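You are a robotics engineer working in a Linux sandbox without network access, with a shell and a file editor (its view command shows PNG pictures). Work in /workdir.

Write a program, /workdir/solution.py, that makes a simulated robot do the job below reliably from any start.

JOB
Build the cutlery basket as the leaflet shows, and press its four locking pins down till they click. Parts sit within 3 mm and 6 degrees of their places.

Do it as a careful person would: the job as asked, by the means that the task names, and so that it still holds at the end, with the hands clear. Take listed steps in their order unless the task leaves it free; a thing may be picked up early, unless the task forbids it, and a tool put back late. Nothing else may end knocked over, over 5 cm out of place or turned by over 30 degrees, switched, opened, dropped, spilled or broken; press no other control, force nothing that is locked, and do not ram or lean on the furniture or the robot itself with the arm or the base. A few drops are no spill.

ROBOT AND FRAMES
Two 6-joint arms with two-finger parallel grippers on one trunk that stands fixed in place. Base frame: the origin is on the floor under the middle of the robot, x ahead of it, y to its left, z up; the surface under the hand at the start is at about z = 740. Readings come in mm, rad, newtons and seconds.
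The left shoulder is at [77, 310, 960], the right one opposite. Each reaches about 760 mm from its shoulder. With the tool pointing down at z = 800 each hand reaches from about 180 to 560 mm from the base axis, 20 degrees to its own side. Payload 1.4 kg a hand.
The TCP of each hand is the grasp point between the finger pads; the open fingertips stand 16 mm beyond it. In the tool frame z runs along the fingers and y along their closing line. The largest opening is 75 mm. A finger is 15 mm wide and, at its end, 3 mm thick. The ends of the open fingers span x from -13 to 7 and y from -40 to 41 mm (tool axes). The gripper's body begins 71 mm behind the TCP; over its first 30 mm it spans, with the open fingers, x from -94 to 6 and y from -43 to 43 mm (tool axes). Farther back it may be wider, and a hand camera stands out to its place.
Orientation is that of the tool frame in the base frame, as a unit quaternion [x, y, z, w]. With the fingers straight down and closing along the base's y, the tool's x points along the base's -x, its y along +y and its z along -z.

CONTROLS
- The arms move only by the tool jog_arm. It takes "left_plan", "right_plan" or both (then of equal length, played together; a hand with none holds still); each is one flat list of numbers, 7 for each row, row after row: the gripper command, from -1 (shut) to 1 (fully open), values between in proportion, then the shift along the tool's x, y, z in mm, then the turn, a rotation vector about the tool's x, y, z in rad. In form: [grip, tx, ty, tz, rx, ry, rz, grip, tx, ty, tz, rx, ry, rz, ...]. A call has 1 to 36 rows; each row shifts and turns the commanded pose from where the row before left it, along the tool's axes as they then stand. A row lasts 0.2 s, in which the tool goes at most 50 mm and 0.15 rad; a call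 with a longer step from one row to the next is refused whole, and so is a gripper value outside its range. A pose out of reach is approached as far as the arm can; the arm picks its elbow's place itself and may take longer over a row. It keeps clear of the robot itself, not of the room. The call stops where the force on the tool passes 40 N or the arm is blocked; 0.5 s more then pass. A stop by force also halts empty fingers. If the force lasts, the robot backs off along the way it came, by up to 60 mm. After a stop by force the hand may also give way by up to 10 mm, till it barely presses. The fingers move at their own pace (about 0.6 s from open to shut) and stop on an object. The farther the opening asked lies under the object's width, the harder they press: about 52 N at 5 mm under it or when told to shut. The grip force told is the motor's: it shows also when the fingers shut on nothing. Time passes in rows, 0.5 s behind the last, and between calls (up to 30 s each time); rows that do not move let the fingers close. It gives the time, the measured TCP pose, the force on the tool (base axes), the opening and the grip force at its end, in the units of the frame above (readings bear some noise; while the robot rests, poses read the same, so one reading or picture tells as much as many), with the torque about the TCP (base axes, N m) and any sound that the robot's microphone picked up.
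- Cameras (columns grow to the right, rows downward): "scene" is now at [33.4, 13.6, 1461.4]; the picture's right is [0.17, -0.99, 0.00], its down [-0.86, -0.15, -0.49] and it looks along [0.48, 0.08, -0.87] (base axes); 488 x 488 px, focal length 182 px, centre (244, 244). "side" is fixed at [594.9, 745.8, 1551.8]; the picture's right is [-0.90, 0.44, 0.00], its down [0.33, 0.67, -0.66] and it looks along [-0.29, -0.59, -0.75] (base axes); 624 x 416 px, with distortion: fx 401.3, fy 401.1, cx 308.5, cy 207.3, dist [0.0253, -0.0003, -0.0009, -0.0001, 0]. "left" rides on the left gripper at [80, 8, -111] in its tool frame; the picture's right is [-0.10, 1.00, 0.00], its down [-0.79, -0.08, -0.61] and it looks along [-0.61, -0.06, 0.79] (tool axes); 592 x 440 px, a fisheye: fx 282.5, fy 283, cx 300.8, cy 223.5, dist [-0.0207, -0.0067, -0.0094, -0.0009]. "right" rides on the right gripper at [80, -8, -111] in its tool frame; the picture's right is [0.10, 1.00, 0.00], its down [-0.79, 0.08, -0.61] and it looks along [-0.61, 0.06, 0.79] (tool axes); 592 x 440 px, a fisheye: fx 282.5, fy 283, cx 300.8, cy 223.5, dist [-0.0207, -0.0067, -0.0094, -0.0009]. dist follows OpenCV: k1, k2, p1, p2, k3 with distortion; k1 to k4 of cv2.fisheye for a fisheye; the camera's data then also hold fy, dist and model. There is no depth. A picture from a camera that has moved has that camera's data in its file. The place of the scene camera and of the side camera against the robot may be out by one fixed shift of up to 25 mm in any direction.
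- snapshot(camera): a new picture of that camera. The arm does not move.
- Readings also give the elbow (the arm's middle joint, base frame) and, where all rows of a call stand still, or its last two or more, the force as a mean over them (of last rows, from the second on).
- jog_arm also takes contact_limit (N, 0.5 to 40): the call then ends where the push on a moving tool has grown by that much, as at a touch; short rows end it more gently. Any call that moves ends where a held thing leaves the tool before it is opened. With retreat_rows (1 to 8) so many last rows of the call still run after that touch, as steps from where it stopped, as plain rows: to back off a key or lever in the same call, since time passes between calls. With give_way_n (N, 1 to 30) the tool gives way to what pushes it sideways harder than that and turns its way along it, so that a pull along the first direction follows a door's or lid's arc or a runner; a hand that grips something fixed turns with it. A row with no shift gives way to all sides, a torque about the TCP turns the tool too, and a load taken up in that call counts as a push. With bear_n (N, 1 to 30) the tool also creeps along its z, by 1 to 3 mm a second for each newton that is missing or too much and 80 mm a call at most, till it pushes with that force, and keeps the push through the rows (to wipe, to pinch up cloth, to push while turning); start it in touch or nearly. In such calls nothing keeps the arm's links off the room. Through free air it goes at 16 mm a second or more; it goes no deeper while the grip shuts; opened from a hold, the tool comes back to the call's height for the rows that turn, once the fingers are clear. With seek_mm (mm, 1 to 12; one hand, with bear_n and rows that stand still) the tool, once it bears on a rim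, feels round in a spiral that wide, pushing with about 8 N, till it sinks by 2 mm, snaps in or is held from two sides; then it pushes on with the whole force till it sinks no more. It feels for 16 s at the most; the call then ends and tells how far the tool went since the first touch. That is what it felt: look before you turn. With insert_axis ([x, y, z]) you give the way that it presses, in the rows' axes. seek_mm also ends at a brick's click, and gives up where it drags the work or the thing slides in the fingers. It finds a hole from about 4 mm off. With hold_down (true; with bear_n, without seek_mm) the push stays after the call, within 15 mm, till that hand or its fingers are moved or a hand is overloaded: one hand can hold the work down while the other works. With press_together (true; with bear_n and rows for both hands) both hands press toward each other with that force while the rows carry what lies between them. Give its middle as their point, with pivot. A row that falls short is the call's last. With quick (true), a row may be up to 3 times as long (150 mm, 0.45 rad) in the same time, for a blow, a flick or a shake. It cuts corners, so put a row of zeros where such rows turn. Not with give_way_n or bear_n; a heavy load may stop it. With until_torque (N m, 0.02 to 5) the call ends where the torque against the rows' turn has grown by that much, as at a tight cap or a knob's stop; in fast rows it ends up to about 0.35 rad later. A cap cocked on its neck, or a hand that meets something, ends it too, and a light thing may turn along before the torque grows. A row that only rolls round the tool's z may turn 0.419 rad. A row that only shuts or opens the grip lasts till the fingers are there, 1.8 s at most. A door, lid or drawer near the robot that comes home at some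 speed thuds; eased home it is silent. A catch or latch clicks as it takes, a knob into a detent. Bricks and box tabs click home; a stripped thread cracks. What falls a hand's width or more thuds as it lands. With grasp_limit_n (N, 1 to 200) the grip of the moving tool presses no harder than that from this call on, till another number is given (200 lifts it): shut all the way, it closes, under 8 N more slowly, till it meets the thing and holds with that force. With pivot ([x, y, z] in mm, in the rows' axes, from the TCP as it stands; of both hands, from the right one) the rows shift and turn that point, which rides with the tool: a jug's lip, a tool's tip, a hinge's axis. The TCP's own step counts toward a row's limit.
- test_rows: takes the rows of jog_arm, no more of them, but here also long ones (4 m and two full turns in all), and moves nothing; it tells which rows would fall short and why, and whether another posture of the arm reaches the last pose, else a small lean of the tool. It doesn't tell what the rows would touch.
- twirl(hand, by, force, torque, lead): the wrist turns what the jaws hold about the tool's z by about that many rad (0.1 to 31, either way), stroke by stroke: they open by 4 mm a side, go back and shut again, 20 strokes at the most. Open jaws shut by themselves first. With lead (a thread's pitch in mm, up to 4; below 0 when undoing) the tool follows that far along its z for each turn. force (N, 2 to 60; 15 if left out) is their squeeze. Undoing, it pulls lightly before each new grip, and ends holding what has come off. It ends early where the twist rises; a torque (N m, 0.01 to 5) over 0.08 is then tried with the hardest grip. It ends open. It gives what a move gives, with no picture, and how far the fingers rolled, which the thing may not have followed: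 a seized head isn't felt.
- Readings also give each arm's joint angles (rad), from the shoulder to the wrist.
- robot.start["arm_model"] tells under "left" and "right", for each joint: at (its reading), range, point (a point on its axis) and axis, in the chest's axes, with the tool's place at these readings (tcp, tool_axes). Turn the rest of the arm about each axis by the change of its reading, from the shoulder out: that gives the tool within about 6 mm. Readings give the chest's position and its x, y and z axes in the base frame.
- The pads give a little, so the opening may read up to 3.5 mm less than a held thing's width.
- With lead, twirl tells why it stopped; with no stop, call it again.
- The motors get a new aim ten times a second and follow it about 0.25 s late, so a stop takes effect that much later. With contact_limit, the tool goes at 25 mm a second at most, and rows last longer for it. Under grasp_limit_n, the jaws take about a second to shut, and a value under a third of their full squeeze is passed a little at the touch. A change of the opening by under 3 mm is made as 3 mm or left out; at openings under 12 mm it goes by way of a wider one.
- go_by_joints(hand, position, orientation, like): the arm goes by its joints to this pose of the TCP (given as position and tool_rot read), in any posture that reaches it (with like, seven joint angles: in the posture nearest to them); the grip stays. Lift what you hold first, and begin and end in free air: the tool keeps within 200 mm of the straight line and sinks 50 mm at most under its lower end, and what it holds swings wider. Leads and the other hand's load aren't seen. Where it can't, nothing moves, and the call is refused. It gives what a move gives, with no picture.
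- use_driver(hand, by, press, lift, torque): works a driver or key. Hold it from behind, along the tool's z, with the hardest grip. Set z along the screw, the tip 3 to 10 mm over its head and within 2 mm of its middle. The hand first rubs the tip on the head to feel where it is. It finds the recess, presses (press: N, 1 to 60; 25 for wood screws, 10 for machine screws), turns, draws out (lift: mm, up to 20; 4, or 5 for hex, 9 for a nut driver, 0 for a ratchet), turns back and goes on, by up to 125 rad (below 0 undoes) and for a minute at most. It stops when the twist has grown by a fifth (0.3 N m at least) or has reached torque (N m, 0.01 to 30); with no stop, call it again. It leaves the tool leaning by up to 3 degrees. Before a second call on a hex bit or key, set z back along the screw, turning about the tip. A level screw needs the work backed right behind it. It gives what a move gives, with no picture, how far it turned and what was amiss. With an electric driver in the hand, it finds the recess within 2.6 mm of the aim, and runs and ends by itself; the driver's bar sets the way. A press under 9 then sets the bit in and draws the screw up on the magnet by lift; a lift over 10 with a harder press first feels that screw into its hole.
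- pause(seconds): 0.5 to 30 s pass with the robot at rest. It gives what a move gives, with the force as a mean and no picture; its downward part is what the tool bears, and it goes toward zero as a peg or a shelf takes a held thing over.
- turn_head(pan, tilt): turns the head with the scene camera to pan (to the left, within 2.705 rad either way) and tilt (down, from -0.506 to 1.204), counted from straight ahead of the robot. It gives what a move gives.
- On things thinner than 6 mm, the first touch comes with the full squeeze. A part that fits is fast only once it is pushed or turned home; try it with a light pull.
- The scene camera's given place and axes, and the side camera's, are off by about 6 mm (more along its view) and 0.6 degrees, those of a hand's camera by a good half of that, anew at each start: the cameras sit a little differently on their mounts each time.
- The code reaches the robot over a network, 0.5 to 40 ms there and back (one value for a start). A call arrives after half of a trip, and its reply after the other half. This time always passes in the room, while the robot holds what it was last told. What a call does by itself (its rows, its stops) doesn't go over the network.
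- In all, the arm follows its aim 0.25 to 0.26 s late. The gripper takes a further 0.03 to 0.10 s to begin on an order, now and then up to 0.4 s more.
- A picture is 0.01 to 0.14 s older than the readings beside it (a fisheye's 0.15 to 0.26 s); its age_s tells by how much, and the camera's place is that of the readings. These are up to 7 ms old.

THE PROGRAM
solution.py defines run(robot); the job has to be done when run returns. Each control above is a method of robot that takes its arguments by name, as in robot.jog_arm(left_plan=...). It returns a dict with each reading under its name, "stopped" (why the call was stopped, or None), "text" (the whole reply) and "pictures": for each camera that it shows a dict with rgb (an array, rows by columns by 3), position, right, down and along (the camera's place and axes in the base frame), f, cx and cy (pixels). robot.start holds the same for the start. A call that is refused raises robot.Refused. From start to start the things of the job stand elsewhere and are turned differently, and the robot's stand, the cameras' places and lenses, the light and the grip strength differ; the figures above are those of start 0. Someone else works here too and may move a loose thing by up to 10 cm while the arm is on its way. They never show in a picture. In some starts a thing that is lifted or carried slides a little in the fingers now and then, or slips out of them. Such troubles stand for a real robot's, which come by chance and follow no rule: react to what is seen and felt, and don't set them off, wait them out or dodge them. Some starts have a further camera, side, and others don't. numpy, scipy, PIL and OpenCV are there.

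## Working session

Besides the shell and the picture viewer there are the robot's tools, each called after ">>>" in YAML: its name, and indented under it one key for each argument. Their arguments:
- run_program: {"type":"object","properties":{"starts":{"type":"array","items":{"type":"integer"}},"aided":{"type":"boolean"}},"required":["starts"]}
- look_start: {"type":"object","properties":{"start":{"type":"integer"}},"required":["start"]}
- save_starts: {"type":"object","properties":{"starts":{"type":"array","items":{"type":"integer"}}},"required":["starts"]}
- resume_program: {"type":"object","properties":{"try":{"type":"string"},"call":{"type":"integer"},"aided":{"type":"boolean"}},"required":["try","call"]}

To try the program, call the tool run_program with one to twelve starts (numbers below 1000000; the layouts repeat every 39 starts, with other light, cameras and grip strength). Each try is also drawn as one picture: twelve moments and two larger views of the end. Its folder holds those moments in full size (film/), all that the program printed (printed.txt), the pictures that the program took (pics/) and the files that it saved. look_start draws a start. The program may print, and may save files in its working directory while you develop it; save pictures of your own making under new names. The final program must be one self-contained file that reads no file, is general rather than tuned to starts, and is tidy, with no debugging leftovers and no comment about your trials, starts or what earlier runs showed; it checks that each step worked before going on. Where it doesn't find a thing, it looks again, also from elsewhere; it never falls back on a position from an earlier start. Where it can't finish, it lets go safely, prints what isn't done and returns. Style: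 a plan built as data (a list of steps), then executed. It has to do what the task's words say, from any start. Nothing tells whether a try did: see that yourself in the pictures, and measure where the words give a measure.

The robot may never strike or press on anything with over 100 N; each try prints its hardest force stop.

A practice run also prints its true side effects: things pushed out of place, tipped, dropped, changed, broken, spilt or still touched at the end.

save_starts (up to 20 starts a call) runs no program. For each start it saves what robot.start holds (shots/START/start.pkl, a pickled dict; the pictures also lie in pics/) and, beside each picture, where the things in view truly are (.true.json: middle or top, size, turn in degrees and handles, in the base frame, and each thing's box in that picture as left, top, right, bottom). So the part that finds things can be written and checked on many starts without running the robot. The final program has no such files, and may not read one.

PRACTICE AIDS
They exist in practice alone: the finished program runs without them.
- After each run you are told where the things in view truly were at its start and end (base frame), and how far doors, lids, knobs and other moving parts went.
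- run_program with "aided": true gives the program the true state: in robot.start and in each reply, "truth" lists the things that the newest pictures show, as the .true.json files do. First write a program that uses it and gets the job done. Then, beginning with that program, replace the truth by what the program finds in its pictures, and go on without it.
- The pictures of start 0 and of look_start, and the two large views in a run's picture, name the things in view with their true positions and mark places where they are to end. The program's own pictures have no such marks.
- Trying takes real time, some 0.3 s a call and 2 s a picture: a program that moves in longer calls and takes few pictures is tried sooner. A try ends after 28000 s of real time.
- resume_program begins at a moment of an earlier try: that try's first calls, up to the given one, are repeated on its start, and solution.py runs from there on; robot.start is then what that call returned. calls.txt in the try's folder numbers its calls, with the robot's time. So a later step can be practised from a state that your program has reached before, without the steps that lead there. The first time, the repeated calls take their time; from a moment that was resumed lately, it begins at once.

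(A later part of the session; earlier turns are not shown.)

```bash
cd /workdir; cat src/e_find.py src/f_arm.py
```

```text
# ---------------------------------------------------------------- finding things

CELL = 4.0
FIELD = np.stack(np.meshgrid(np.arange(60, 900, CELL), np.arange(-740, 700, CELL), [0.0], indexing="ij"), -1)[:, :, 0]


def coloured(view, colour):
    """1 where a picture has the colour, -1 where it hasn't, 0 where it can't tell."""
    top = view.rgb.max(-1)
    if colour == WHITE:
        share = (view.rgb.min(-1) > 0.62 * top) & (top > 0.6 * np.percentile(top[view.free > 0], 97))
    else:
        share = tint(view.rgb, colour) > {BLUE: 0.33, YELLOW: 0.38, RED: 0.45}[colour] * top + 5
    return (2 * cv2.morphologyEx(share.astype(np.float32), cv2.MORPH_CLOSE, np.ones((3, 3))) - 1) * view.free


def footprint(view, colour, heights):
    """A map of the table: where a picture shows the colour at all of these heights."""
    image = coloured(view, colour)
    return np.min([view.sample(image, view.pixels(FIELD + (TABLE + z) * Z)) for z in heights], 0)


def best_places(chart, template, yaws, most=3):
    """Where a template (a function of x and y) fits a map best."""
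    span = np.arange(-48, 49) * CELL
    u, v = np.meshgrid(span, span, indexing="ij")
    scores = []
    for yaw in yaws:
        kernel = template(u * np.cos(yaw) + v * np.sin(yaw), v * np.cos(yaw) - u * np.sin(yaw)).astype(np.float32)
        kernel /= 2 * np.where(kernel > 0, kernel[kernel > 0].sum(), -kernel[kernel < 0].sum())
        scores.append(cv2.filter2D(chart.astype(np.float32), -1, kernel, borderType=cv2.BORDER_CONSTANT))
    scores, places = np.array(scores), []
    for _ in range(most):
        k, i, j = np.unravel_index(scores.argmax(), scores.shape)
        places.append((scores[k, i, j], at(*FIELD[i, j, :2], TABLE, yaws[k])))
        scores[:, norm(FIELD - FIELD[i, j]) < 40] = -1
    return places


def band(half, inner, outer):
    """A template: an oblong's border of some width, with nothing just outside or inside of it."""
    def template(x, y):
        depth = np.minimum(half[0] - abs(x), half[1] - abs(y))
        return np.select([depth < -outer, depth < 0, depth < inner, depth < inner + outer], [0, -1, 1, -1])
    return template


def basket_guesses(view):
    chart, template = footprint(view, BLUE, (6, 35, 66)), band(BASKET_HALF, 110, 24)
    return [place for yaw in (0, 90) for place in best_places(chart, template, (yaw + np.arange(-45, 45, 3)) * DEG, 1)]


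def rail_guesses(view):
    chart = footprint(view, BLUE, (TRAY_FLOOR + RAIL_HIGH - 3,))
    places = best_places(chart, band(BASKET_HALF + 1, RAIL_BAR + 2, 14), np.arange(-90, 90, 2) * DEG, 2)
    return [(score, moved(pose, TRAY_FLOOR * Z)) for score, pose in places]


def divider_guesses(view):
    """The two yellow dividers stand side by side; the guess is for the one next to the tray's middle."""
    def template(x, y):
        off = np.minimum(abs(y), abs(y - CLIP_ROWS[0] + CLIP_ROWS[1]))
        return np.select([(off < 5) & (abs(x) < 130), (off < 35) & (abs(x) < 160) & ((off > 10) | (abs(x) > 138))], [1, -1])
    places = best_places(footprint(view, YELLOW, (30, 52, 74)), template, np.arange(-40, 40, 2) * DEG, 1)
    return [(score, moved(pose, TRAY_FLOOR * Z)) for score, pose in places]


def leaflet_guesses(view):
    """The sheet is brighter than what lies round it."""
    shape, light = SHAPES["leaflet"], np.log(view.rgb.min(-1) + 20)
    places = combos(np.arange(450, 850, 7), np.arange(-350, 250, 14), np.arange(-6, 7, 3) * DEG)
    poses = frame(rot(places[:, 2:] * Z) @ rot(LEAFLET_LEAN * Y), np.insert(places[:, :2], 2, TABLE + 7.5, axis=1))
    edges = shape.edges[::2]
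    inside, outside = (view.pixels(apply(poses, edges[:, :3] + way * edges[:, 9:12])) for way in (-5, 6))
    seen = view.sample(view.free, inside) * view.sample(view.free, outside)
    scores = (seen * np.clip(view.sample(light, inside) - view.sample(light, outside), -0.3, 0.3)).sum(1) / (0.3 * len(edges))
    return [(scores.max(), poses[scores.argmax()])]


GUESSES = {"basket": basket_guesses, "rail": rail_guesses, "long divider": divider_guesses, "leaflet": leaflet_guesses}


def discover(world, views, thing):
    """Puts a thing where the pictures show it best, and tells whether they do."""
    sigmas = doubts(16, 0.2, 0.0005, 0.05) if thing.kind != "leaflet" else np.array([14, 20, 8, 0.03, 0.02, 0.03])
    guesses = []
    for view in views:
        view.hand.recall(view)
        guesses += [(score, pose, view) for score, pose in GUESSES[thing.kind](view)]
    trials = []
    for score, pose, view in sorted(guesses, key=lambda guess: -guess[0])[:5]:
        world.put(thing, pose, sigmas)
        trials.append((score + world.backing([view], [thing]), pose, view))
    score, pose, view = max(trials, key=lambda trial: trial[0])
    world.put(thing, pose, sigmas)
    world.see(view, [thing])
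    return score > 0.93


def sweep(world, views, thing, reach):
    """Tries a thing that has been shifted at places round its last one, and tells whether it is found."""
    last, base, sigmas, trials = thing.pose, thing.base, doubts(12, 0.2, 0.0005, 0.06), []
    for shift in combos(*[np.arange(-reach, reach + 1, 26)] * 2, [0]):
        if norm(shift) < reach + 15:
            world.put(thing, moved(last, shift), sigmas)
            view = min(views, key=lambda view: norm(view.pixels(thing.place) - view.centre))
            view.hand.recall(view)
            fit = world.match_thing(view, thing, least=1)
            trials.append((merit([fit]), nudged(thing.pose, fit.step)))
    scores = []
    for _, pose in sorted(trials, key=lambda trial: -trial[0])[:4]:
        world.put(thing, pose, sigmas / 4)
        scores.append((world.backing(views, world.family(thing)), pose))
    score, pose = max(scores, key=lambda trial: trial[0])
    world.put(thing, pose if score > 0.45 else last, sigmas / 4, base)
    return score > 0.45


def try_shape(views, shape, pose, sigmas, others):
    """Fits a shape to the nearest of some pictures; gives how well they bear it out, and its pose."""
    views = sorted((view for view in views if view.sample(view.free, view.pixels(pose[:3, 3])) > 0.5),
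                   key=lambda view: norm(view.pose[:3, 3] - pose[:3, 3]))[:5]
    for shrink in (1, 0.5):
        cov = np.diag((shrink * sigmas) ** 2)
        for view in views:
            fit = view.fit(shape, pose, cov + EDGE_DOUBT * 9, others)
            if fit.points >= 12 and fit.support > 0.3:
                soften = np.linalg.inv(np.eye(6) + 9 * fit.weight @ EDGE_DOUBT)
                cov = np.linalg.solve(np.eye(6) + cov @ soften @ fit.weight, cov)
                pose = nudged(pose, cov @ soften @ fit.pull)
    return 0.92 * merit([view.fit(shape, pose, 4 * EDGE_DOUBT, others) for view in views]), pose


def directions(tilts, most):
    """Unit vectors spread evenly at some angles off the vertical."""
    return np.array([rot(yaw * Z) @ rot(tilt * Y) @ Z for tilt in tilts
                     for yaw in np.linspace(0, 2 * np.pi, 1 + int(most * np.sin(tilt)), endpoint=False)])


def post_outlines(count=40):
    """A post's outline from 0 to 90 degrees off its axis: places and tangents, the eye lying toward its x and z."""
    shape, outlines = SHAPES["post"], []
    for angle in np.linspace(0, np.pi / 2, 10):
        eye = 300 * rot(angle * Y) @ Z
        rows = shape.outline(eye)
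        rows = rows[~Solids([(shape, np.eye(4))]).hide(eye, rows[:, :3] + 0.4 * rows[:, 6:9] + eye / 200, -0.1)]
        rows = rows[np.argsort(np.arctan2(rows[:, :3] @ np.cross(Y, eye) / 300, rows[:, 1]))]
        lengths = np.cumsum(norm(np.cross(rows[:, 3:6], unit(eye))))
        outlines.append(rows[np.searchsorted(lengths, (np.arange(count) + 0.5) / count * lengths[-1]), :6])
    return np.array(outlines, np.float32)


POST_OUTLINES, POST_DOUBT = post_outlines(), doubts(1.5, 3, 0.08, 0.001)


class Clues:
    """The edges in a picture that no known thing accounts for, and its plain grey parts."""

    def __init__(self, view, known, others):
        self.view, self.eye = view, view.pose[:3, 3]
        unexplained = np.ones(view.free.shape, np.uint8)
        for shape, pose in known:
            for pixel, normal in zip(*view.outline(shape, pose, others, view.free)[:2]):
                ends = np.rint(pixel + np.outer((-4, 4), normal[::-1] * [1, -1])).astype(int)
                cv2.line(unexplained, *map(tuple, ends.tolist()), 0, 3)
        logs = np.log(cv2.GaussianBlur(view.rgb, (0, 0), 0.5) + 20)
        dx, dy = (cv2.Sobel(logs, cv2.CV_32F, *order, scale=0.125) for order in ((1, 0), (0, 1)))
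        xx, xy, yy = dot(dx, dx), dot(dx, dy), dot(dy, dy)
        size = np.sqrt(xx + yy) + 1e-6
        across = np.arctan2(2 * xy, xx - yy) / 2
        pixels, across = np.dstack(np.indices(size.shape)[::-1]), np.dstack([np.cos(across), np.sin(across)])
        beside = {step: view.sample(size, pixels + step * across) for step in (-2.5, -1, 1, 2.5)}
        edge = np.clip((size - (beside[-2.5] + beside[2.5]) / 2 - 0.007) / 0.018, 0, 1)
        edge *= (size >= np.maximum(beside[-1], beside[1])) * view.free * unexplained
        self.field = 2.4 * cv2.GaussianBlur(np.dstack([(xx - yy) / size ** 2 * edge, 2 * xy / size ** 2 * edge, edge]), (0, 0), 1.0)
        self.grey = np.clip((0.36 - np.ptp(view.rgb, axis=-1) / (view.rgb.max(-1) + 20)) / 0.1, 0, 1) * view.free
        self.seen = cv2.erode(view.free, np.ones((21, 21)))
        self.busy = cv2.blur(edge * cv2.dilate(self.grey, np.ones((5, 5))), (31, 31)) * self.seen

    def support(self, centres, axes):
        """How much of a post's outline shows, for each of many poses."""
        sight = unit(self.eye - centres)
        cos = dot(axes, sight)
        axes = axes * np.where(cos < 0, -1, 1)[..., None]
        side = unit(np.cross(axes, sight))
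        pixel = self.view.pixels(centres)
        slopes = np.stack([self.view.pixels(centres + way) - pixel for way in np.eye(3)], -2)
        steps = (np.stack([np.cross(side, axes), side, axes], -2) @ slopes).astype(np.float32)
        outline = POST_OUTLINES[np.rint(np.arccos(np.minimum(abs(cos), 1)) / (10 * DEG)).astype(int)]
        pixel = pixel[..., None, :].astype(np.float32)
        field, run = self.view.sample(self.field, pixel + outline[..., :3] @ steps), outline[..., 3:] @ steps
        x, y = run[..., 0], run[..., 1]
        aligned = (field[..., 0] * (y * y - x * x) - field[..., 1] * 2 * x * y) / (x * x + y * y + 1e-9)
        inside = self.view.sample(self.grey, pixel + combos((0,), (-6, 6), (-18, 0, 18)) @ steps)
        parts = np.maximum(2.5 * aligned - 1.5 * field[..., 2], 0).reshape(x.shape[:-1] + (8, -1)).mean(-1)
        return (np.sqrt(parts).mean(-1) * inside.mean(-1)) ** 2

    def guesses(self, low, high, others, most=14):
        """Posts that would explain the picture, taking one end to rest on the table."""
        spots = combos(np.arange(low[0], high[0], 2.5), np.arange(low[1], high[1], 2.5), [TABLE + 26])
        spots = spots[self.view.sample(self.busy, self.view.pixels(spots)) > 0.025]
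        spots = spots[~others.hide(self.eye, spots)]
        axes = directions(np.arange(0, 91, 13) * DEG, 30)
        scores = np.vstack([np.zeros((0, len(axes)))] + [self.support(spots[i:i + 200, None], axes) for i in range(0, len(spots), 200)])
        axes = axes[scores.argmax(1)]
        best = peaks(scores.max(1), spots, axes, most)
        return spots[best], axes[best]


def peaks(scores, centres, axes, most):
    """The best of some posts, none of which overlap."""
    scores, chosen = scores.copy(), []
    while len(chosen) < most and scores.max(initial=0) > 0.05:
        chosen.append(scores.argmax())
        way = centres - centres[chosen[-1]]
        scores[(norm(way) < 24) & (norm(np.cross(way, axes[chosen[-1]])) < 11)] = 0
    return np.array(chosen, int)


def post_guesses(views, low, high, known, most=12):
    """Poses at which several pictures agree on a post."""
    others = Solids(known)
    clues = [Clues(view, known, others) for view in views]
    centres, axes, sights = [], [], []
    for each in clues:
        spots, ways = each.guesses(low, high, others)
        sight = (each.eye - spots) / (each.eye - spots)[:, 2:]
        centres.append(spots + sight * (TABLE + rest_height(ways) - spots[:, 2])[:, None])
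        axes.append(ways)
        sights.append(sight)
    centres, axes, sights = map(np.vstack, (centres, axes, sights))
    seen = np.array([each.view.sample(each.seen, each.view.pixels(centres)) * ~others.hide(each.eye, centres) for each in clues])
    dice, rows = np.random.default_rng(0), np.arange(len(centres))
    for spread in np.geomspace(1, 0.15, 8):
        shake = spread * dice.normal(size=(8, 70)) * (np.arange(70) > 0)
        tried_axes = unit(axes[:, None] + 0.12 * shake[:3].T)
        tried = centres[:, None] + 1.2 * shake[3:6].T + 4 * shake[6][:, None] * axes[:, None] + 9 * shake[7][:, None] * sights[:, None]
        scores = sum(each.support(tried, tried_axes) * sees[:, None] for each, sees in zip(clues, seen)) / (seen.sum(0)[:, None] + 0.7)
        above = tried[..., 2] - TABLE - rest_height(tried_axes)
        scores *= (above > -4) & (above < 25)
        centres, axes = tried[rows, scores.argmax(1)], tried_axes[rows, scores.argmax(1)]
    scores = scores.max(1) * (others.distance(centres) > 7)
    return [(scores[i], along(axes[i], centres[i])) for i in peaks(scores, centres, axes, most)]


def rest_height(axes):
    """How high a post's middle is over what its lowest point rests on."""
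    sin, cos = norm(axes[..., :2]), abs(axes[..., 2])
    return np.maximum(POST_LONG / 2 * cos + (SPIGOT_RADIUS - 1.5) * sin, SHOULDER_AT * cos + POST_RADIUS * sin)


def find_posts(views, low, high, known):
    """The loose posts in a part of the table, each with a score, the likeliest first."""
    found, kept = [], []
    for hint, guess in post_guesses(views, low, high, known):
        score, pose = try_shape(views, SHAPES["post"], guess, POST_DOUBT, Solids(known))
        found.append((hint + score, pose))
    for score, pose in sorted(found, key=lambda pair: -pair[0]):
        if Solids([(SHAPES["post"], other) for _, other in kept]).distance(apply(pose, np.outer((-22, 0, 22), Z))).min() > 5:
            kept.append((score, pose))
    return kept


def find_pin(views, low, high, known):
    """A loose pin, by its red head; gives a score and a pose."""
    others, shape, head = Solids(known), SHAPES["pin"], PIN_LONG - HEAD_HIGH / 2
    spots = combos(np.arange(low[0], high[0], 4), np.arange(low[1], high[1], 4), np.arange(TABLE + 12, TABLE + 150, 5))
    votes = np.array([view.sample(cv2.blur(coloured(view, RED), (7, 7)), view.pixels(spots)) for view in views])
    spots, votes = spots[votes.max(0) > 0.3], votes[:, votes.max(0) > 0.3]
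    scores = (votes * [~others.hide(view.pose[:3, 3], spots, 2) for view in views]).sum(0) * (others.distance(spots) > 6)
    trials = [(0, np.eye(4))]
    for _ in range(2):
        if scores.max(initial=0) > 0.8:
            near = norm(spots - spots[scores.argmax()]) < 25
            spot, scores = spots[near & (scores > 0.85 * scores.max())].mean(0), scores * ~near
            poses = along(directions(np.arange(5, 120, 13) * DEG, 28), spot) @ at(z=-head)
            shafts = apply(poses, np.outer(np.linspace(2, 70, 8), Z))
            for pose in poses[(np.minimum(others.distance(shafts), shafts[..., 2] - TABLE) > -6).all(1)]:
                fits = [view.fit(shape, pose, np.diag(doubts(4, 2, 0.06, 0.001) ** 2), others) for view in views[:3]]
                trials.append((merit(fits), pose))
    trials = sorted(trials, key=lambda trial: -trial[0])[:10]
    return max((try_shape(views, shape, pose, doubts(5, 3, 0.08, 0.001), others) for _, pose in trials), key=lambda trial: trial[0])


# ---------------------------------------------------------------- moving an arm

STIFFNESS = np.array([80, 80, 80, 10, 10, 10]) * 1000.0
FRICTION = np.array([0.009, 0.021, 0.015, 0.013, 0.012, 0.009])
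LEAST_RUN = np.array([0.012, 0.02, 0.025, 0.025, 0.02, 0.02])
RUN_UP, RUN_SHARES = 20.0, np.array([0.7, 0.4, 0.2, 0.08, 0.0])
WIDEST = 75.0


def strides(poses):
    """The shift and the turn from each pose to the next."""
    steps = inverse(poses[:-1]) @ poses[1:]
    return np.hstack([steps[:, :3, 3], rotvec(steps[:, :3, :3])])


def raised(tool, height):
    """The tool's pose moved as nearly upward as the plane between its fingers allows."""
    return moved(tool, np.asarray(height)[..., None] * unit(Z - tool[..., 2:3, 1] * tool[..., :3, 1]))


class Arm(Hand):
    """The joints are springs with friction, so each one's aim has to lead it."""

    def __init__(self, robot, side, world):
        super().__init__(side, world, robot.start)
        self.robot, self.gap = robot, WIDEST
        self.lags = np.array([-FRICTION, FRICTION])
        self.adopt()
        self.runs, self.heard = np.zeros(6), ""

    def take_in(self, reply):
        for hand in self.world.hands:
            hand.read(reply)
        self.heard += reply["text"]
        self.reply = reply

    def adopt(self):
        """The robot now aims at where the arm is."""
        self.aim, self.strain, self.command = self.joints.copy(), np.zeros(6), forward(self.side, self.joints)

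    def reset_aim(self):
        self.adopt()
        self.take_in(self.robot.go_by_joints(hand=self.side, position=self.command[:3, 3].tolist(),
                                             orientation=Rotation.from_matrix(self.command[:3, :3]).as_quat().tolist(),
                                             like=np.insert(self.joints, 2, 0).tolist()))

    def play(self, aims, rests=1):
        """Sends joint aims as rows, rounded as the robot takes them."""
        aims = np.vstack([self.aim, np.clip(np.reshape(aims, (-1, 6)), JOINT_LOW + 0.01, JOINT_HIGH - 0.01)])
        steps = strides(forward(self.side, aims))
        parts = np.ceil(np.maximum(norm(steps[:, :3]) / 45, norm(steps[:, 3:]) / 0.135) + 1e-9).astype(int)
        rows = []
        for aim in (aim for a, b, n in zip(aims, aims[1:], parts) for aim in np.linspace(a, b, n + 1)[1:]):
            step = strides(np.array([self.command, forward(self.side, aim)]))[0]
            rows.append(np.append(step[:3].round(1), step[3:].round(4)))
            self.command = nudged(self.command, rows[-1])
        rows = np.insert(np.reshape(rows + [np.zeros(6)] * rests, (-1, 6)), 0, 2 * self.gap / WIDEST - 1, axis=1)
        for first in range(0, len(rows), 36):
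            self.take_in(self.robot.jog_arm(**{self.side + "_plan": rows[first:first + 36].ravel().tolist()}))
            if self.reply["stopped"]:
                self.adopt()
                raise Trouble(f"the {self.side} arm was {self.reply['stopped']}")
            if "out of reach" in self.reply["text"]:
                self.reset_aim()
                raise Trouble(f"the {self.side} arm fell short of its aim")
        self.aim = aims[-1]

    def lead(self):
        return self.aim - self.strain - self.joints

    def lag(self, step):
        return np.where(step > 0, self.lags[1], self.lags[0])

    def glide(self, path, pace=35.0):
        """Follows a path of joint angles, starting and ending gently; a push is kept up on the way."""
        path = np.vstack([self.joints, path])
        steps = strides(forward(self.side, path))
        done = np.cumsum([0, *np.maximum(norm(steps[:, :3]), 330 * norm(steps[:, 3:])) + 1e-6])
        marks = [0.0]
        while marks[-1] < done[-1]:
            marks.append(marks[-1] + min(pace, 5 + marks[-1], 2.5 + 0.45 * (done[-1] - marks[-1])))
        path = np.transpose([np.interp(marks, done, angles) for angles in path.T])
        lead, aims = self.lead(), []
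        for step, joints in zip(np.diff(path, axis=0), path[1:]):
            lead = lead + np.clip(abs(step) / 0.001 - 0.3, 0, 1) * (self.lag(step) - lead)
            aims.append(joints + lead + self.strain)
        self.play(aims, rests=2)

    def slide(self, goal, pace=20.0):
        """Takes the tool straight to a pose."""
        self.glide(self.joints_for(between(self.tool(), goal, np.linspace(0, 1, 9)[1:]))[0], pace)

    def rise(self, height):
        self.strain = np.zeros(6)
        self.slide(raised(self.tool(), height))

    def run_in(self, goal, points, beyond=0.0):
        """Comes down to a pose, or on past it, with all joints moving, so that none of them sticks.

        A run that ends at the pose tells how far the joints lag."""
        joints = self.joints_for(goal)[0]
        start = raised(goal, RUN_UP)
        back = self.joints_for(start)[0] - joints
        signs = np.where(abs(back) < 0.3 * LEAST_RUN, combos(*[(-1, 1)] * 6), np.sign(back))
        runs = signs * np.maximum(abs(back), LEAST_RUN)
        astray = norm(apply(self.tool_at(joints + runs), points) - apply(start, points)).max(1)
        back = runs[(astray + 0.7 * (signs * self.runs < 0).sum(1)).argmin()]
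        path = [joints + share * back for share in RUN_SHARES]
        path += [self.joints_for(raised(goal, -depth))[0] for depth in np.linspace(0, beyond, 1 + int(np.ceil(beyond / 2.5)))[1:]]
        self.runs, self.strain = back, np.zeros(6)
        self.play([joints + back + self.lag(back)] * 2 + list(path + self.lag(-back)), rests=2)
        if not beyond:
            error = joints - self.joints
            self.lags[(back < 0).astype(int), np.arange(6)] += np.where(abs(error) > 0.003, 0.8, 0.45) * error
            self.lags = np.clip(self.lags, [-FRICTION - 0.04, FRICTION - 0.04], [0.04 - FRICTION, FRICTION + 0.04])

    def torques(self, force, point):
        """What it takes of the joints to push down so hard with a point that rides with the tool."""
        joints = self.joints + self.errors[:6] + self.errors[6:12] * gravity_loads(self.side, self.joints)
        place = apply(forward(self.side, joints), point)
        return np.concatenate([-force * Z, np.cross(place, -force * Z)]) @ joint_motions(self.side, joints)

    def push(self, force, point, rests=2):
        """Winds up the joints' springs till they push down with that force."""
        strain = self.torques(force, point) / STIFFNESS
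        rows = 2 + int(abs(strain - self.strain).max() / 0.025)
        self.play(self.aim - self.strain + np.linspace(self.strain, strain, rows + 1)[1:], rests)
        self.strain = strain

    def grip(self, gap):
        self.gap = gap
        self.play([], rests=2)

    def miss(self, goal, points):
        """How far points that ride with the tool are from where the goal pose has them."""
        return apply(goal, points) - apply(self.tool(), points)
```

```bash
cd /workdir; cat src/g_plan.py src/h_grips.py
```

```text
# ---------------------------------------------------------------- planning

DOWN = turned(np.pi * Y)
LEAST_MARGIN = 0.07
SIGHT = unit([-0.22, 0, 0.97])


def arm_balls(arm, joints, opening, cargo=()):
    """Centres and radii of balls that cover the gripper, the wrist and the things given with their poses in the tool."""
    balls = np.vstack([gripper_balls(arm.side, opening)] + [
        np.column_stack([apply(pose, shape.balls()[:, :3]), shape.balls()[:, 3]]) for shape, pose in cargo])
    _, points, hinges = chain(arm.side, joints)
    elbow, wrist, centre = (points[..., i, :] for i in (2, 3, 4))
    links = [centre + 65 * arm.outward * hinges[..., 4, :], *(wrist + share * (elbow - wrist) for share in (0, 0.3, 0.6, 0.9))]
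    return np.concatenate([apply(arm.tool_at(joints), balls[:, :3]), np.stack(links, -2)], -2), np.append(balls[:, 3], [50] * 5)


def clearance(arm, joints, opening, solids, cargo=()):
    """The least gap between the arm and the table, the solids or its own upper arm, for each posture."""
    centres, radii = arm_balls(arm, joints, opening, cargo)
    points = chain(arm.side, joints)[1]
    offsets, upper = centres[..., :-4, :] - points[..., 1:2, :], unit(points[..., 2:3, :] - points[..., 1:2, :])
    own = norm(offsets - np.clip(dot(offsets, upper), 0, UPPER_ARM)[..., None] * upper) - 45 - radii[:-4]
    return np.minimum((np.minimum(solids.distance(centres), centres[..., 2] - TABLE) - radii).min(-1), own.min(-1))


def awkwardness(joints, margin):
    """The cost of a posture: near the joints' ends and with the wrist bent far, the arm works less well."""
    cost = 0.25 / np.maximum(margin, 0.01) + 0.15 * joints[..., 5] ** 2 + 0.8 * (joints[..., 4] - np.pi / 2) ** 2
    return np.where(margin > 0.03, cost, np.inf)


def cheapest(costs, extra_cost, most=400, batch=20):
    """The index with the least sum of a known cost and one that is dear to work out, and that sum."""
    order = np.argsort(costs, axis=None)[:most]
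    best, least = None, np.inf
    for first in range(0, len(order), batch):
        some = order[first:first + batch]
        some = some[costs.flat[some] < least]
        if not len(some):
            break
        sums = costs.flat[some] + extra_cost(np.unravel_index(some, costs.shape))
        if sums.min() < least:
            best, least = np.unravel_index(some[sums.argmin()], costs.shape), sums.min()
    return best, least


def way_to(arm, goal, solids, cargo=(), room=18.0):
    """Joint angles that lead to those of the goal and keep clear of everything."""
    def escapes(joints):
        pose = forward(arm.side, joints)
        inward = unit((sided(arm.side, at(*SHOULDER)) - pose)[:3, 3] * [1, 1, 0])
        poses = [frame(rot(pitch * np.cross(Z, inward)) @ pose[:3, :3], pose[:3, 3] + up * Z + back * inward)
                 for up, back, pitch in combos((0, 45, 100, 170), (-50, 0, 70, 150), (0, 0.4))]
        options, margins = solve_joints(arm.side, np.array(poses))
        return np.vstack([joints, options[margins > 0.04]])

    def length(a, b):
        return norm((a - b) * [400, 400, 300, 200, 200, 100])

    ends = np.array([arm.joints, goal])
    gaps = clearance(arm, ends, arm.gap, solids, cargo)

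    def shortfall(a, b):
        path = np.linspace(a, b, 2 + int(length(a, b) / 22))
        places = forward(arm.side, path)[:, None, :3, 3]
        needed = np.minimum(room, (gaps - 3 + 0.12 * norm(places - forward(arm.side, ends)[:, :3, 3])).min(1))
        return max(0.0, (needed - clearance(arm, path, arm.gap, solids, cargo)).max())

    firsts, lasts = escapes(arm.joints), escapes(goal)
    lengths = length(arm.joints, firsts)[:, None] + length(firsts[:, None], lasts) + length(lasts, goal)
    known, best = {}, (np.inf, None)
    for i, j in zip(*np.unravel_index(np.argsort(lengths, axis=None), lengths.shape)):
        legs = (((i, None), arm.joints, firsts[i]), ((None, j), lasts[j], goal), ((i, j), firsts[i], lasts[j]))
        worst = 0.0
        for key, a, b in legs:
            if worst < best[0] and len(known) < 260:
                known[key] = known[key] if key in known else shortfall(a, b)
            worst = max(worst, known.get(key, np.inf))
        if worst < best[0]:
            best = worst, np.vstack([np.linspace(a, b, 12)[1:] for _, a, b in (legs[0], legs[2], legs[1])])
        if worst == 0:
            break
    if best[0] > 0.6 * room:
        raise Trouble(f"the {arm.side} arm finds no free way")
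    return best[1]


def vantage(arm, target, solids, cargo, distance, steepness=90 * DEG, keep_off=None, wish=None):
    """Joint angles at which the hand's camera looks at a place from about this far and this steeply."""
    tilts, headings, rolls, spans = combos(np.arange(0, 76, 12) * DEG, np.arange(0, 360, 24) * DEG,
                                           np.arange(0, 360, 30) * DEG, np.array([0.85, 1, 1.2, 1.45]) * distance).T
    axes = rot(tilts[:, None] * np.stack([np.cos(headings), np.sin(headings), 0 * tilts], -1)) @ rot(rolls[:, None] * Z) @ DOWN[:3, :3]
    sights = axes @ SIGHT
    eyes = target - spans[:, None] * sights
    poses = frame(axes, eyes - axes @ arm.mount[:3, 3])
    joints, margins = solve_joints(arm.side, poses)
    costs = (awkwardness(joints, margins) + 6 * np.log(spans / distance) ** 2 + 6 * (np.arcsin(-sights[:, 2]) - steepness) ** 2
             + 0.3 * norm(joints - arm.joints) + (wish(sights) if wish else 0))

    def extra_cost(index):
        joints, margin = arm.joints_for(poses[index])
        gap = clearance(arm, joints, arm.gap, solids, cargo)
        if keep_off:
            gap = np.minimum(gap, clearance(arm, joints, arm.gap, keep_off) - 15)
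        hidden = [solids.hide(eye, (target + 0.25 * (eye - target))[None])[0] for eye in eyes[index]]
        return np.where((margin > LEAST_MARGIN) & (gap > 28), 3.0 * np.array(hidden), np.inf)

    best, _ = cheapest(costs, extra_cost, 1200)
    return None if best is None else arm.joints_for(poses[best])[0]


# ---------------------------------------------------------------- grips and seats

PAD_X, HOVER = -3.0, 35.0


def pinch(point, tilt, reach, yaw=0.0):
    """The tool's pose with the pads round a point, which lies so far beyond the TCP."""
    return at(*point, yaw) @ turned(tilt * Y) @ DOWN @ at(-PAD_X, 0, -reach)


def spins(count):
    return np.array([at(yaw=yaw) for yaw in np.arange(count) * 2 * np.pi / count])


class Handling:
    """How a kind of thing is held and fitted.

    grips: tool poses in its frame, each with a cost and with the opening for coming and going.
    turns: the turns that leave it looking the same.  width: what the pads hold.  lift: how far it
    comes straight up.  points: what has to meet its seat.  spots: where to press to bring each of
    those down.  force: the push that seats it."""

    def __init__(self, grips, turns, width, lift, points, spots, force):
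        self.grips, self.costs, self.gaps = (np.array(column) for column in zip(*grips))
        self.turns, self.upright_turns, self.flat = turns, turns[turns[:, 2, 2] > 0], len(turns) == 2
        self.points, self.spots = np.array(points, float), np.array(spots, float)
        self.width, self.lift, self.force = width, lift, force


def divider_handling(half):
    grips = [(pinch((x, 0, DIVIDER_HIGH - 12), tilt * DEG, 6), (x / 60) ** 2 + (tilt / 28) ** 2, 24)
             for x in np.arange(-96, 97, 12) if abs(x) < half - 28 for tilt in range(-45, 46, 15)]
    return Handling(grips, spins(2), DIVIDER_THICK, 45, [(-half, 0, 0), (half, 0, 0)],
                    [(30 - half, 0, DIVIDER_HIGH), (half - 30, 0, DIVIDER_HIGH)], 6)


def frame_handling(wall, height, reach, longs, shorts, gap, lift):
    """Basket and rail are held by a long or a short wall, as near to its middle as can be."""
    x, y = BASKET_HALF - wall / 2
    places = [((u, sign * y, height), 0, u) for u in longs for sign in (-1, 1)]
    places += [((sign * x, u, height), np.pi / 2, np.hypot(u, 45)) for u in shorts for sign in (-1, 1)]
    grips = [(pinch(place, tilt * DEG, reach, yaw) @ at(z=-abs(tilt) / 9), (off / 50) ** 2 + (tilt / 28) ** 2, gap)
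             for place, yaw, off in places for tilt in range(-45, 46, 15)]
    return Handling(grips, spins(2), wall, lift, np.insert(CORNERS, 2, 0, axis=1),
                    np.insert(np.sign(CORNERS) * (100, y), 2, RAIL_HIGH, axis=1), 6)


def post_handling():
    grips = [(pinch((0, 0, z), tilt * DEG, reach), (tilt / 35) ** 2 + (reach / 9) ** 2 + abs(z - 10) / 20 + 12 / (gap - 24), gap)
             for tilt in (0, -15, 15, -30, 30, -40, 40, -50, 50, -60, 60, -70, 70, -80, 80, -90, 90)
             for z in (0, 10, 16) for reach in (2, 8, 12) for gap in (28, 32, 42)]
    return Handling(grips, np.vstack([spins(24), spins(24) @ turned(np.pi * X)]), 2 * POST_RADIUS, 40,
                    [-POST_LONG / 2 * Z], [POST_LONG / 2 * Z], 8)


def pin_handling():
    grips = [(pinch((0, 0, PIN_LONG - 8), tilt * DEG, reach), (tilt / 35) ** 2 + (reach / 6) ** 2 + 12 / (gap - 24) - 1.7, gap)
             for tilt in range(-90, 91, 10) for reach in (6, 11) for gap in (30, 40)]
    return Handling(grips, spins(24), 2 * HEAD_RADIUS, 55, [0 * Z], [PIN_LONG * Z], 2)


HANDLING = {
    "long divider": divider_handling(133),
    "short divider": divider_handling(98),
    "post": post_handling(),
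    "rail": frame_handling(RAIL_BAR, 7, 11, range(-80, 81, 20), range(-40, 41, 20), 32, 120),
    "pin": pin_handling(),
    "basket": frame_handling(RIBBED_WALL, BASKET_HIGH - 16, 4, (-34, 34), (0,), 36, 40),
}


@dataclass
class Seat:
    """Where the fingers leave a thing: its pose on another thing or, with none, in the base frame.

    It slides in by depth and is caught after catch of that; then it still stands proud by so much."""
    base: Thing
    offset: np.ndarray
    depth: float = 0.0
    catch: float = 0.0
    proud: float = 0.0

    @property
    def pose(self):
        return self.base.pose @ self.offset if self.base else self.offset

    def misfit(self, thing):
        """How far each of a thing's points lies from its final place."""
        way, local = HANDLING[thing.kind], inverse(self.pose) @ thing.pose
        poses = way.turns @ local if way.flat else local @ way.turns
        offsets = apply(poses, way.points) - way.points + self.proud * Z
        return offsets[norm(offsets).max(-1).argmin()]

    def holds(self, thing):
        """Whether the thing is in the seat, if not all the way."""
        misfit = self.misfit(thing)
        return not thing.hand and norm(misfit[:, :2]).max() < 5 and -8 < misfit[:, 2].min() < max(self.depth - 4, 8)


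class Stances:
    """The ways for an arm to have a thing at a pose, and to come down on it from a height.

    costs holds one value for each grip and turn."""

    def __init__(self, arm, pose, turns, grips, gaps, height, solids, shunned=()):
        self.arm, self.gaps, self.solids, self.known = arm, np.array(gaps), solids.near(pose[:3, 3], 480), {}
        self.poses = pose @ turns @ grips[:, None]
        extremes = gripper_balls(arm.side, 0)[-38:]
        hopeful = (apply(self.poses, extremes[:, :3])[..., 2] - extremes[:, 3]).min(-1) > TABLE
        hopeful[hopeful] = solve_joints(arm.side, self.poses[hopeful])[1] > -0.05
        hopeful &= abs(self.poses[..., 2, 1]) < 0.6
        self.joints, self.costs = np.zeros(hopeful.shape + (3, 6)), np.full(hopeful.shape, np.inf)
        if hopeful.any():
            joints, margins = arm.joints_for(raised(self.poses[hopeful][:, None], np.array([0, 22, height])))
            self.joints[hopeful] = joints
            self.costs[hopeful] = np.where(margins.min(-1) > LEAST_MARGIN, awkwardness(joints, margins).mean(-1), np.inf)
        self.costs += 8 * self.poses[..., 2, 1] ** 2
        for tool in shunned:
            self.costs += 4 * np.exp(-5 * ((self.poses - tool)[..., :3, :3] ** 2).sum((-1, -2)))

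    def best(self, grip):
        """The best turn for a grip, and its cost; a light brush against something is dear but allowed."""
        def tightness(index):
            gap = clearance(self.arm, self.joints[grip][index], self.gaps[grip], self.solids).min(-1)
            return np.where(gap > -3.6, 3 / np.clip(gap, 0.8, 12) + 5 * np.maximum(0.8 - gap, 0), np.inf)
        if grip not in self.known:
            index, cost = cheapest(self.costs[grip], tightness, batch=8)
            self.known[grip] = (index[0] if index else None), cost
        return self.known[grip]


@dataclass
class Errand:
    """An arm takes a thing, turned so, with a grip and an opening, to a seat."""
    cost: float
    arm: Arm
    thing: Thing
    turn: np.ndarray
    grip: np.ndarray
    gap: float
    seat: Seat


def best_errand(world, things, seats, limit=np.inf):
    """The easiest way to get one of some things of a kind to one of the seats, or None."""
    way, best = HANDLING[things[0].kind], None
    for arm, thing in itertools.product(world.hands, things):
        picks = Stances(arm, thing.pose, way.turns, way.grips, way.gaps, max(way.lift, HOVER + 15),
                        world.solids(world.hands), thing.misses)
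        for seat in seats if picks.costs.min() < limit else ():
            places = Stances(arm, seat.pose, way.upright_turns, way.grips, way.gaps, seat.depth + HOVER,
                             world.solids([*world.hands, thing]))
            bounds = way.costs + picks.costs.min(1) + places.costs.min(1)
            for grip in np.argsort(bounds):
                if bounds[grip] >= limit:
                    break
                turn, cost = picks.best(grip)
                if way.costs[grip] + cost + places.costs[grip].min() < limit:
                    cost += way.costs[grip] + places.best(grip)[1]
                    if cost < limit:
                        best, limit = Errand(cost, arm, thing, way.turns[turn], way.grips[grip], way.gaps[grip], seat), cost
    return best


def reach_costs(arm, way, poses, height):
    """For each of some poses of a thing and each grip, the cost of the easiest turn; obstacles are left out."""
    tools = poses[:, None, None] @ way.turns[::1 if way.flat else 2] @ way.grips[:, None]
    return np.max([awkwardness(*solve_joints(arm.side, moved(tools, z * Z))) for z in (0, height)], 0).min(-1)
```

```bash
cd /workdir; cat src/i_work.py
```

```text
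# ---------------------------------------------------------------- looking, taking and fitting

PARKED = np.array([-0.75, 0, 1.55, 1.3, 1.57, 0])
DODGES = [(0, 0), (0, 0), (1.3, 0), (-0.7, 1.1), (-0.7, -1.1), (1.1, 1.9), (-2.2, 0), (1.1, -1.9)]
FINGERTIP = np.array([PAD_X, 0, 15.5])
PADS = at(PAD_X, 0, 6)
SLIDE_DOUBT = np.array([1.0, 0.05, 1.0, 0.002, 0.018, 0.002])
STRAY_DOUBTS = {**dict.fromkeys(("basket", "rail tray", "divider tray"), doubts(8, 0.1, 0.0003, 0.04)),
                **dict.fromkeys(("post", "pin"), doubts(4, 4, 0.18, 0.001))}


class Worker:
    """The skills of the two arms."""

    def __init__(self, robot):
        self.robot, self.world = robot, World()
        self.right, self.left = self.arms = [Arm(robot, side, self.world) for side in ("right", "left")]
        self.errand = None

    def other(self, arm):
        return self.left if arm is self.right else self.right

    def held(self, arm):
        return [thing for thing in self.world.things if thing.hand is arm]

    def cargo(self, arm):
        return [(thing.shape, thing.own_pose) for thing in self.held(arm)]

    def obstacles(self, arm):
        return self.world.solids([arm, *self.held(arm)])

    def travel(self, arm, joints):
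        if abs(joints - arm.joints).max() > 0.06:
            arm.glide(way_to(arm, joints, self.obstacles(arm), self.cargo(arm)))

    def park(self, arm):
        self.travel(arm, PARKED)

    def slacken(self, thing, amount):
        """The held thing may have slid in the fingers."""
        self.world.loosen(thing, amount * SLIDE_DOUBT, thing.hand.tool() @ PADS)

    def look(self, arm):
        """Takes a picture and fits all that it shows, the held things last."""
        world = self.world
        view = world.view_of(arm, self.robot.snapshot(camera=arm.side)["pictures"][arm.side])
        things = [thing for thing in world.things if not thing.hand and not thing.root.lost and not thing.lost]
        for thing in things:
            if not thing.base and thing.kind in STRAY_DOUBTS:
                world.reconsider(view, thing, STRAY_DOUBTS[thing.kind])
        world.see(view, things)
        for thing in self.held(self.right) + self.held(self.left):
            world.reconsider(view, thing, 8 * SLIDE_DOUBT, thing.hand.tool() @ PADS)
            world.see(view, [thing])
        return view

    def look_at(self, arm, target, distance, **wishes):
        """A picture of a place, or None if the arm can't take one."""
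        joints = vantage(arm, np.array(target, float), self.obstacles(arm), self.cargo(arm), distance, **wishes)
        if joints is None:
            return None
        self.travel(arm, joints)
        return self.look(arm)

    def watch(self, arm, target):
        """Has the other hand's camera look at the work from the side; gives that arm in a list if it can."""
        own = unit((target - arm.camera()[:3, 3]) * [1, 1, 0])
        lower = Solids([(shape, moved(pose, -drop * Z)) for shape, pose in arm.parts() for drop in (-35, 10, 60)])
        try:
            seen = self.look_at(self.other(arm), target, 230, steepness=40 * DEG, keep_off=lower,
                                wish=lambda sights: 2 * dot(sights, own) ** 2)
        except Trouble:
            seen = None
        return [self.other(arm)] if seen else []

    def expect(self, thing):
        """The last picture must have shown the thing, or what rests on it."""
        fits = [rider.fit for rider in self.world.family(thing) if not rider.lost]
        if sum(fit.points * (fit.support - 0.38) for fit in fits) < -2:
            thing.lost = True
            raise Trouble(f"the {thing.kind} isn't where it was")

    @staticmethod
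    def pinches(arm, thing):
        width = HANDLING[thing.kind].width
        return arm.gap == 0 and max(width - 4.5, 1.5) < arm.opening < width + 3

    def hover(self, arm, goal, points, slack):
        """Comes to rest at a pose that depends on what is seen there, till the arm gets it right."""
        for _ in range(4):
            arm.run_in(goal(), points)
            tracked = norm(arm.miss(goal(), points) * [1, 1, 0.4]).max() < slack
            self.look(arm)
            if tracked and norm(arm.miss(goal(), points)).max() < 3 * slack:
                break

    def take(self, errand):
        arm, thing, way, tips = errand.arm, errand.thing, HANDLING[errand.thing.kind], FINGERTIP[None]

        def goal(height=22):
            return raised(thing.pose @ errand.grip, height)

        self.world.turn_over(thing, errand.turn)
        self.park(self.other(arm))
        arm.gap = errand.gap
        self.travel(arm, arm.joints_for(goal(HOVER + 15))[0])
        self.world.loosen(thing, doubts(0.5, 0.2, 0.003 if way.flat else 0.025, 0.003) * (1 if thing.base else 2))
        self.look(arm)
        self.expect(thing)
        thing.misses.append(goal(0))
        self.hover(arm, goal, tips, np.clip((errand.gap - way.width) / 7, 0.9, 1.8))
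        arm.run_in(goal(), tips, 22)
        if norm(arm.miss(goal(0), tips)).max() > 6.5:
            raise Trouble(f"the fingers don't get round the {thing.kind}")
        arm.grip(0)
        if not self.pinches(arm, thing):
            raise Trouble(f"the fingers have missed the {thing.kind}")
        source = inverse(thing.base.pose) @ thing.pose if thing.base else thing.pose
        thing.haunts, self.errand = [Seat(thing.base, source, min(way.lift, 55) - 20, 7 * bool(thing.base)), errand.seat], errand
        thing.misses.pop()
        self.world.hand_over(thing, arm, np.zeros(6))
        self.centre(thing, errand.grip)
        self.lift(arm, thing, way.lift)

    def centre(self, thing, grip):
        """The pads have set the thing straight between them."""
        pose, flat = thing.own_pose, HANDLING[thing.kind].flat
        axis = pose[:3, :3] @ (grip[:3, 1] if flat else Z)
        turn = np.cross(axis, Y if flat else unit(axis * [1, 0, 1]))
        pivot = at(*apply(pose @ grip, (PAD_X, 0, 6)))
        pose = moved(pivot @ turned(turn) @ inverse(pivot) @ pose, -pivot[1, 3] * Y)
        spread = adjoint(inverse(pose) @ pivot) * [1.0, 0.3, 0.7, 0.012, 0.025, 0.012]
        self.world.regrip(thing, pose, spread * (4 if thing.kind == "basket" else 1))

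    def lift(self, arm, thing, height):
        """Goes up, and a little aside where something overhangs."""
        shifts = np.array([(0, 0, 0), (8, 0, 0), (16, 0, 0), (-8, 0, 0), (0, 8, 0), (0, -8, 0)])
        heights = np.append(np.linspace(5, 35, 7), np.linspace(36, height, 6))[:, None]
        paths, _ = arm.joints_for(moved(arm.tool(), heights * Z + np.clip(heights / 20 - 0.75, 0, 1) * shifts[:, None]))
        gaps = clearance(arm, paths[:, 6:], arm.opening, self.obstacles(arm), self.cargo(arm)).min(1)
        arm.glide(paths[(np.minimum(gaps, 12) - 0.1 * norm(shifts)).argmax()], 20)

    def carry(self, arm, thing, seat, gap):
        """Brings the held thing over a seat; gives the turn in which it will sit there."""
        way = HANDLING[thing.kind]
        turn, _ = Stances(arm, seat.pose, way.upright_turns, inverse(thing.own_pose)[None], [gap], seat.depth + HOVER,
                          self.world.solids([*self.arms, thing])).best(0)
        if turn is None:
            raise Trouble(f"the {arm.side} arm can't reach the seat of the {thing.kind}")
        turn = way.upright_turns[turn]
        self.travel(arm, arm.joints_for(moved(seat.pose @ turn @ inverse(thing.own_pose), (seat.depth + HOVER) * Z))[0])
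        if not self.pinches(arm, thing):
            raise Trouble(f"the {thing.kind} has slipped out")
        self.slacken(thing, 1.5)
        self.look(arm)
        if seat.base:
            self.expect(seat.base)
        return turn

    def set_down(self, arm, thing, seat, gap):
        """Puts the held basket down on the table, without much care for its place."""
        turn = self.carry(arm, thing, Seat(None, seat.pose), gap)
        arm.slide(moved(seat.pose @ turn @ self.errand.grip, -3 * Z), 8)
        landed = at(*thing.place[:2], TABLE, yaw_of(thing.pose))
        arm.grip(gap)
        self.world.put(thing, landed, doubts(5, 0.2, 0.0005, 0.03))
        arm.rise(HOVER + 15)
        self.look(arm)
        self.expect(thing)

    def fit_in(self, arm, thing, seat, gap):
        """Slides the held thing into a seat, trying a little to each side where it meets the rim."""
        way, turn = HANDLING[thing.kind], self.carry(arm, thing, seat, gap)

        def goal(height, dodge=(0, 0)):
            return moved(seat.pose @ turn @ inverse(thing.own_pose), (*dodge, height))

        def points():
            return apply(thing.own_pose, way.points)

        watchers = []
        for attempt, dodge in enumerate(DODGES):
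            self.hover(arm, lambda: goal(seat.depth + 6, dodge), points(), 0.9)
            if seat.catch and not watchers and (attempt or self.world.doubt(thing, seat.base, way.points)[:2].max() > 0.7):
                watchers = self.watch(arm, apply(goal(seat.depth), points()).mean(0) + 10 * Z)
            arm.run_in(goal(seat.depth + 1, dodge), points(), 1 + seat.catch)
            arm.push(3, points().mean(0))
            self.slacken(thing, 0.5)
            if seat.base:
                self.world.loosen(seat.base, doubts(0.6, 0.05, 0.0003, 0.003))
            for eye in [arm] + watchers:
                self.look(eye)
            if -arm.miss(goal(seat.depth - seat.catch), points())[:, 2].min() < 2.5 or not seat.catch:
                break
            arm.rise(20)
            self.slacken(thing, 1.5)
            for eye in watchers:
                self.look(eye)
        else:
            raise Trouble(f"the {thing.kind} won't go in")
        if seat.catch:
            arm.push(0 if seat.proud else 3, points().mean(0), rests=0)
            arm.slide(goal(-1), 10)
            arm.push(way.force, points().mean(0))
        arm.push(0, points().mean(0))
        self.let_go(arm, thing, seat, turn, gap)
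        for eye in watchers + [arm]:
            self.look(eye)
        self.expect(thing)

    def let_go(self, arm, thing, seat, turn, gap):
        """A seat that has caught a thing tells its place better than the hand does."""
        if seat.catch:
            height = seat.misfit(thing)[:, 2].mean() - seat.proud
            self.world.put(thing, moved(seat.pose @ turn, np.clip(height, -seat.proud / 2, seat.depth) * Z), doubts(0.4, 2.5, 0.012, 0.003), seat.base)
            self.world.loosen(seat.base, doubts(1.5, 0.05, 0.0003, 0.006))
        else:
            self.world.hand_over(thing, None, doubts(3, 3, 0.1, 0.001))
        arm.grip(gap)
        arm.rise(HOVER)

    def look_across(self, arm, thing):
        """A look from the side tells how a loose post or pin leans."""
        self.world.loosen(thing, doubts(1, 1, 0.06, 0.001))
        if self.look_at(arm, thing.place, 210, steepness=50 * DEG, wish=lambda sights: 6 * (sights[:, :2] @ thing.pose[:2, 2]) ** 2):
            self.expect(thing)

    def deliver(self, seat):
        errand = self.errand
        (self.set_down if errand.thing.kind == "basket" else self.fit_in)(errand.arm, errand.thing, seat, errand.gap)

    def transfer(self, things, seats, limit=np.inf):
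        """Takes one of the things to one of the seats; tells whether a hand can do that at a cost under the limit."""
        errand = best_errand(self.world, things, seats, limit) if things and seats else None
        if errand:
            self.take(errand)
            self.deliver(errand.seat)
        return bool(errand)

    def press(self, thing, spot, travel, forces):
        """Presses a thing down with the shut fingertips, harder and harder till it snaps; tells whether it did."""
        grips = np.array([pinch(0 * Z, tilt * DEG, FINGERTIP[2]) @ at(z=-abs(tilt) / 6) for tilt in (0, -12, 12, -24, 24, -36, 36)])
        options = []
        for arm in self.arms:
            stances = Stances(arm, at(*apply(thing.pose, spot)), spins(12), grips, [0] * len(grips), HOVER,
                              self.world.solids([*self.arms, thing]))
            for grip in range(len(grips)):
                turn, cost = stances.best(grip)
                options.append((cost + 0.4 * grip, arm, stances.poses[grip, turn or 0]))
        cost, arm, pose = min(options, key=lambda option: option[0])
        if cost == np.inf:
            raise Trouble(f"no hand can press on the {thing.kind}")
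        stance = moved(pose, -apply(thing.pose, spot))

        def goal(height):
            return moved(stance, apply(thing.pose, spot) + height * Z)

        self.park(self.other(arm))
        arm.gap = 40
        self.travel(arm, arm.joints_for(goal(HOVER))[0])
        self.look(arm)
        arm.grip(0)
        for _ in range(3):
            arm.run_in(goal(8), FINGERTIP[None])
            if norm(arm.miss(goal(8), FINGERTIP)) < 2:
                break
        arm.run_in(goal(2), FINGERTIP[None], 3)
        arm.heard = ""
        arm.push(forces[0], FINGERTIP, rests=0)
        arm.slide(goal(-travel), 4)
        for force in forces[1:]:
            if "snap" not in arm.heard:
                arm.push(force, FINGERTIP)
        sunk = np.clip(arm.miss(goal(0), FINGERTIP)[2], 0, travel)
        thing.own_pose = moved(thing.pose, -sunk * Z)
        self.world.loosen(thing, doubts(0.3, 2, 0.005, 0.003))
        self.world.loosen(thing.root, doubts(1, 0.05, 0.0003, 0.004))
        arm.push(0, FINGERTIP, rests=0)
        arm.rise(HOVER)
        arm.grip(40)
        self.look(arm)
        return "snap" in arm.heard
```

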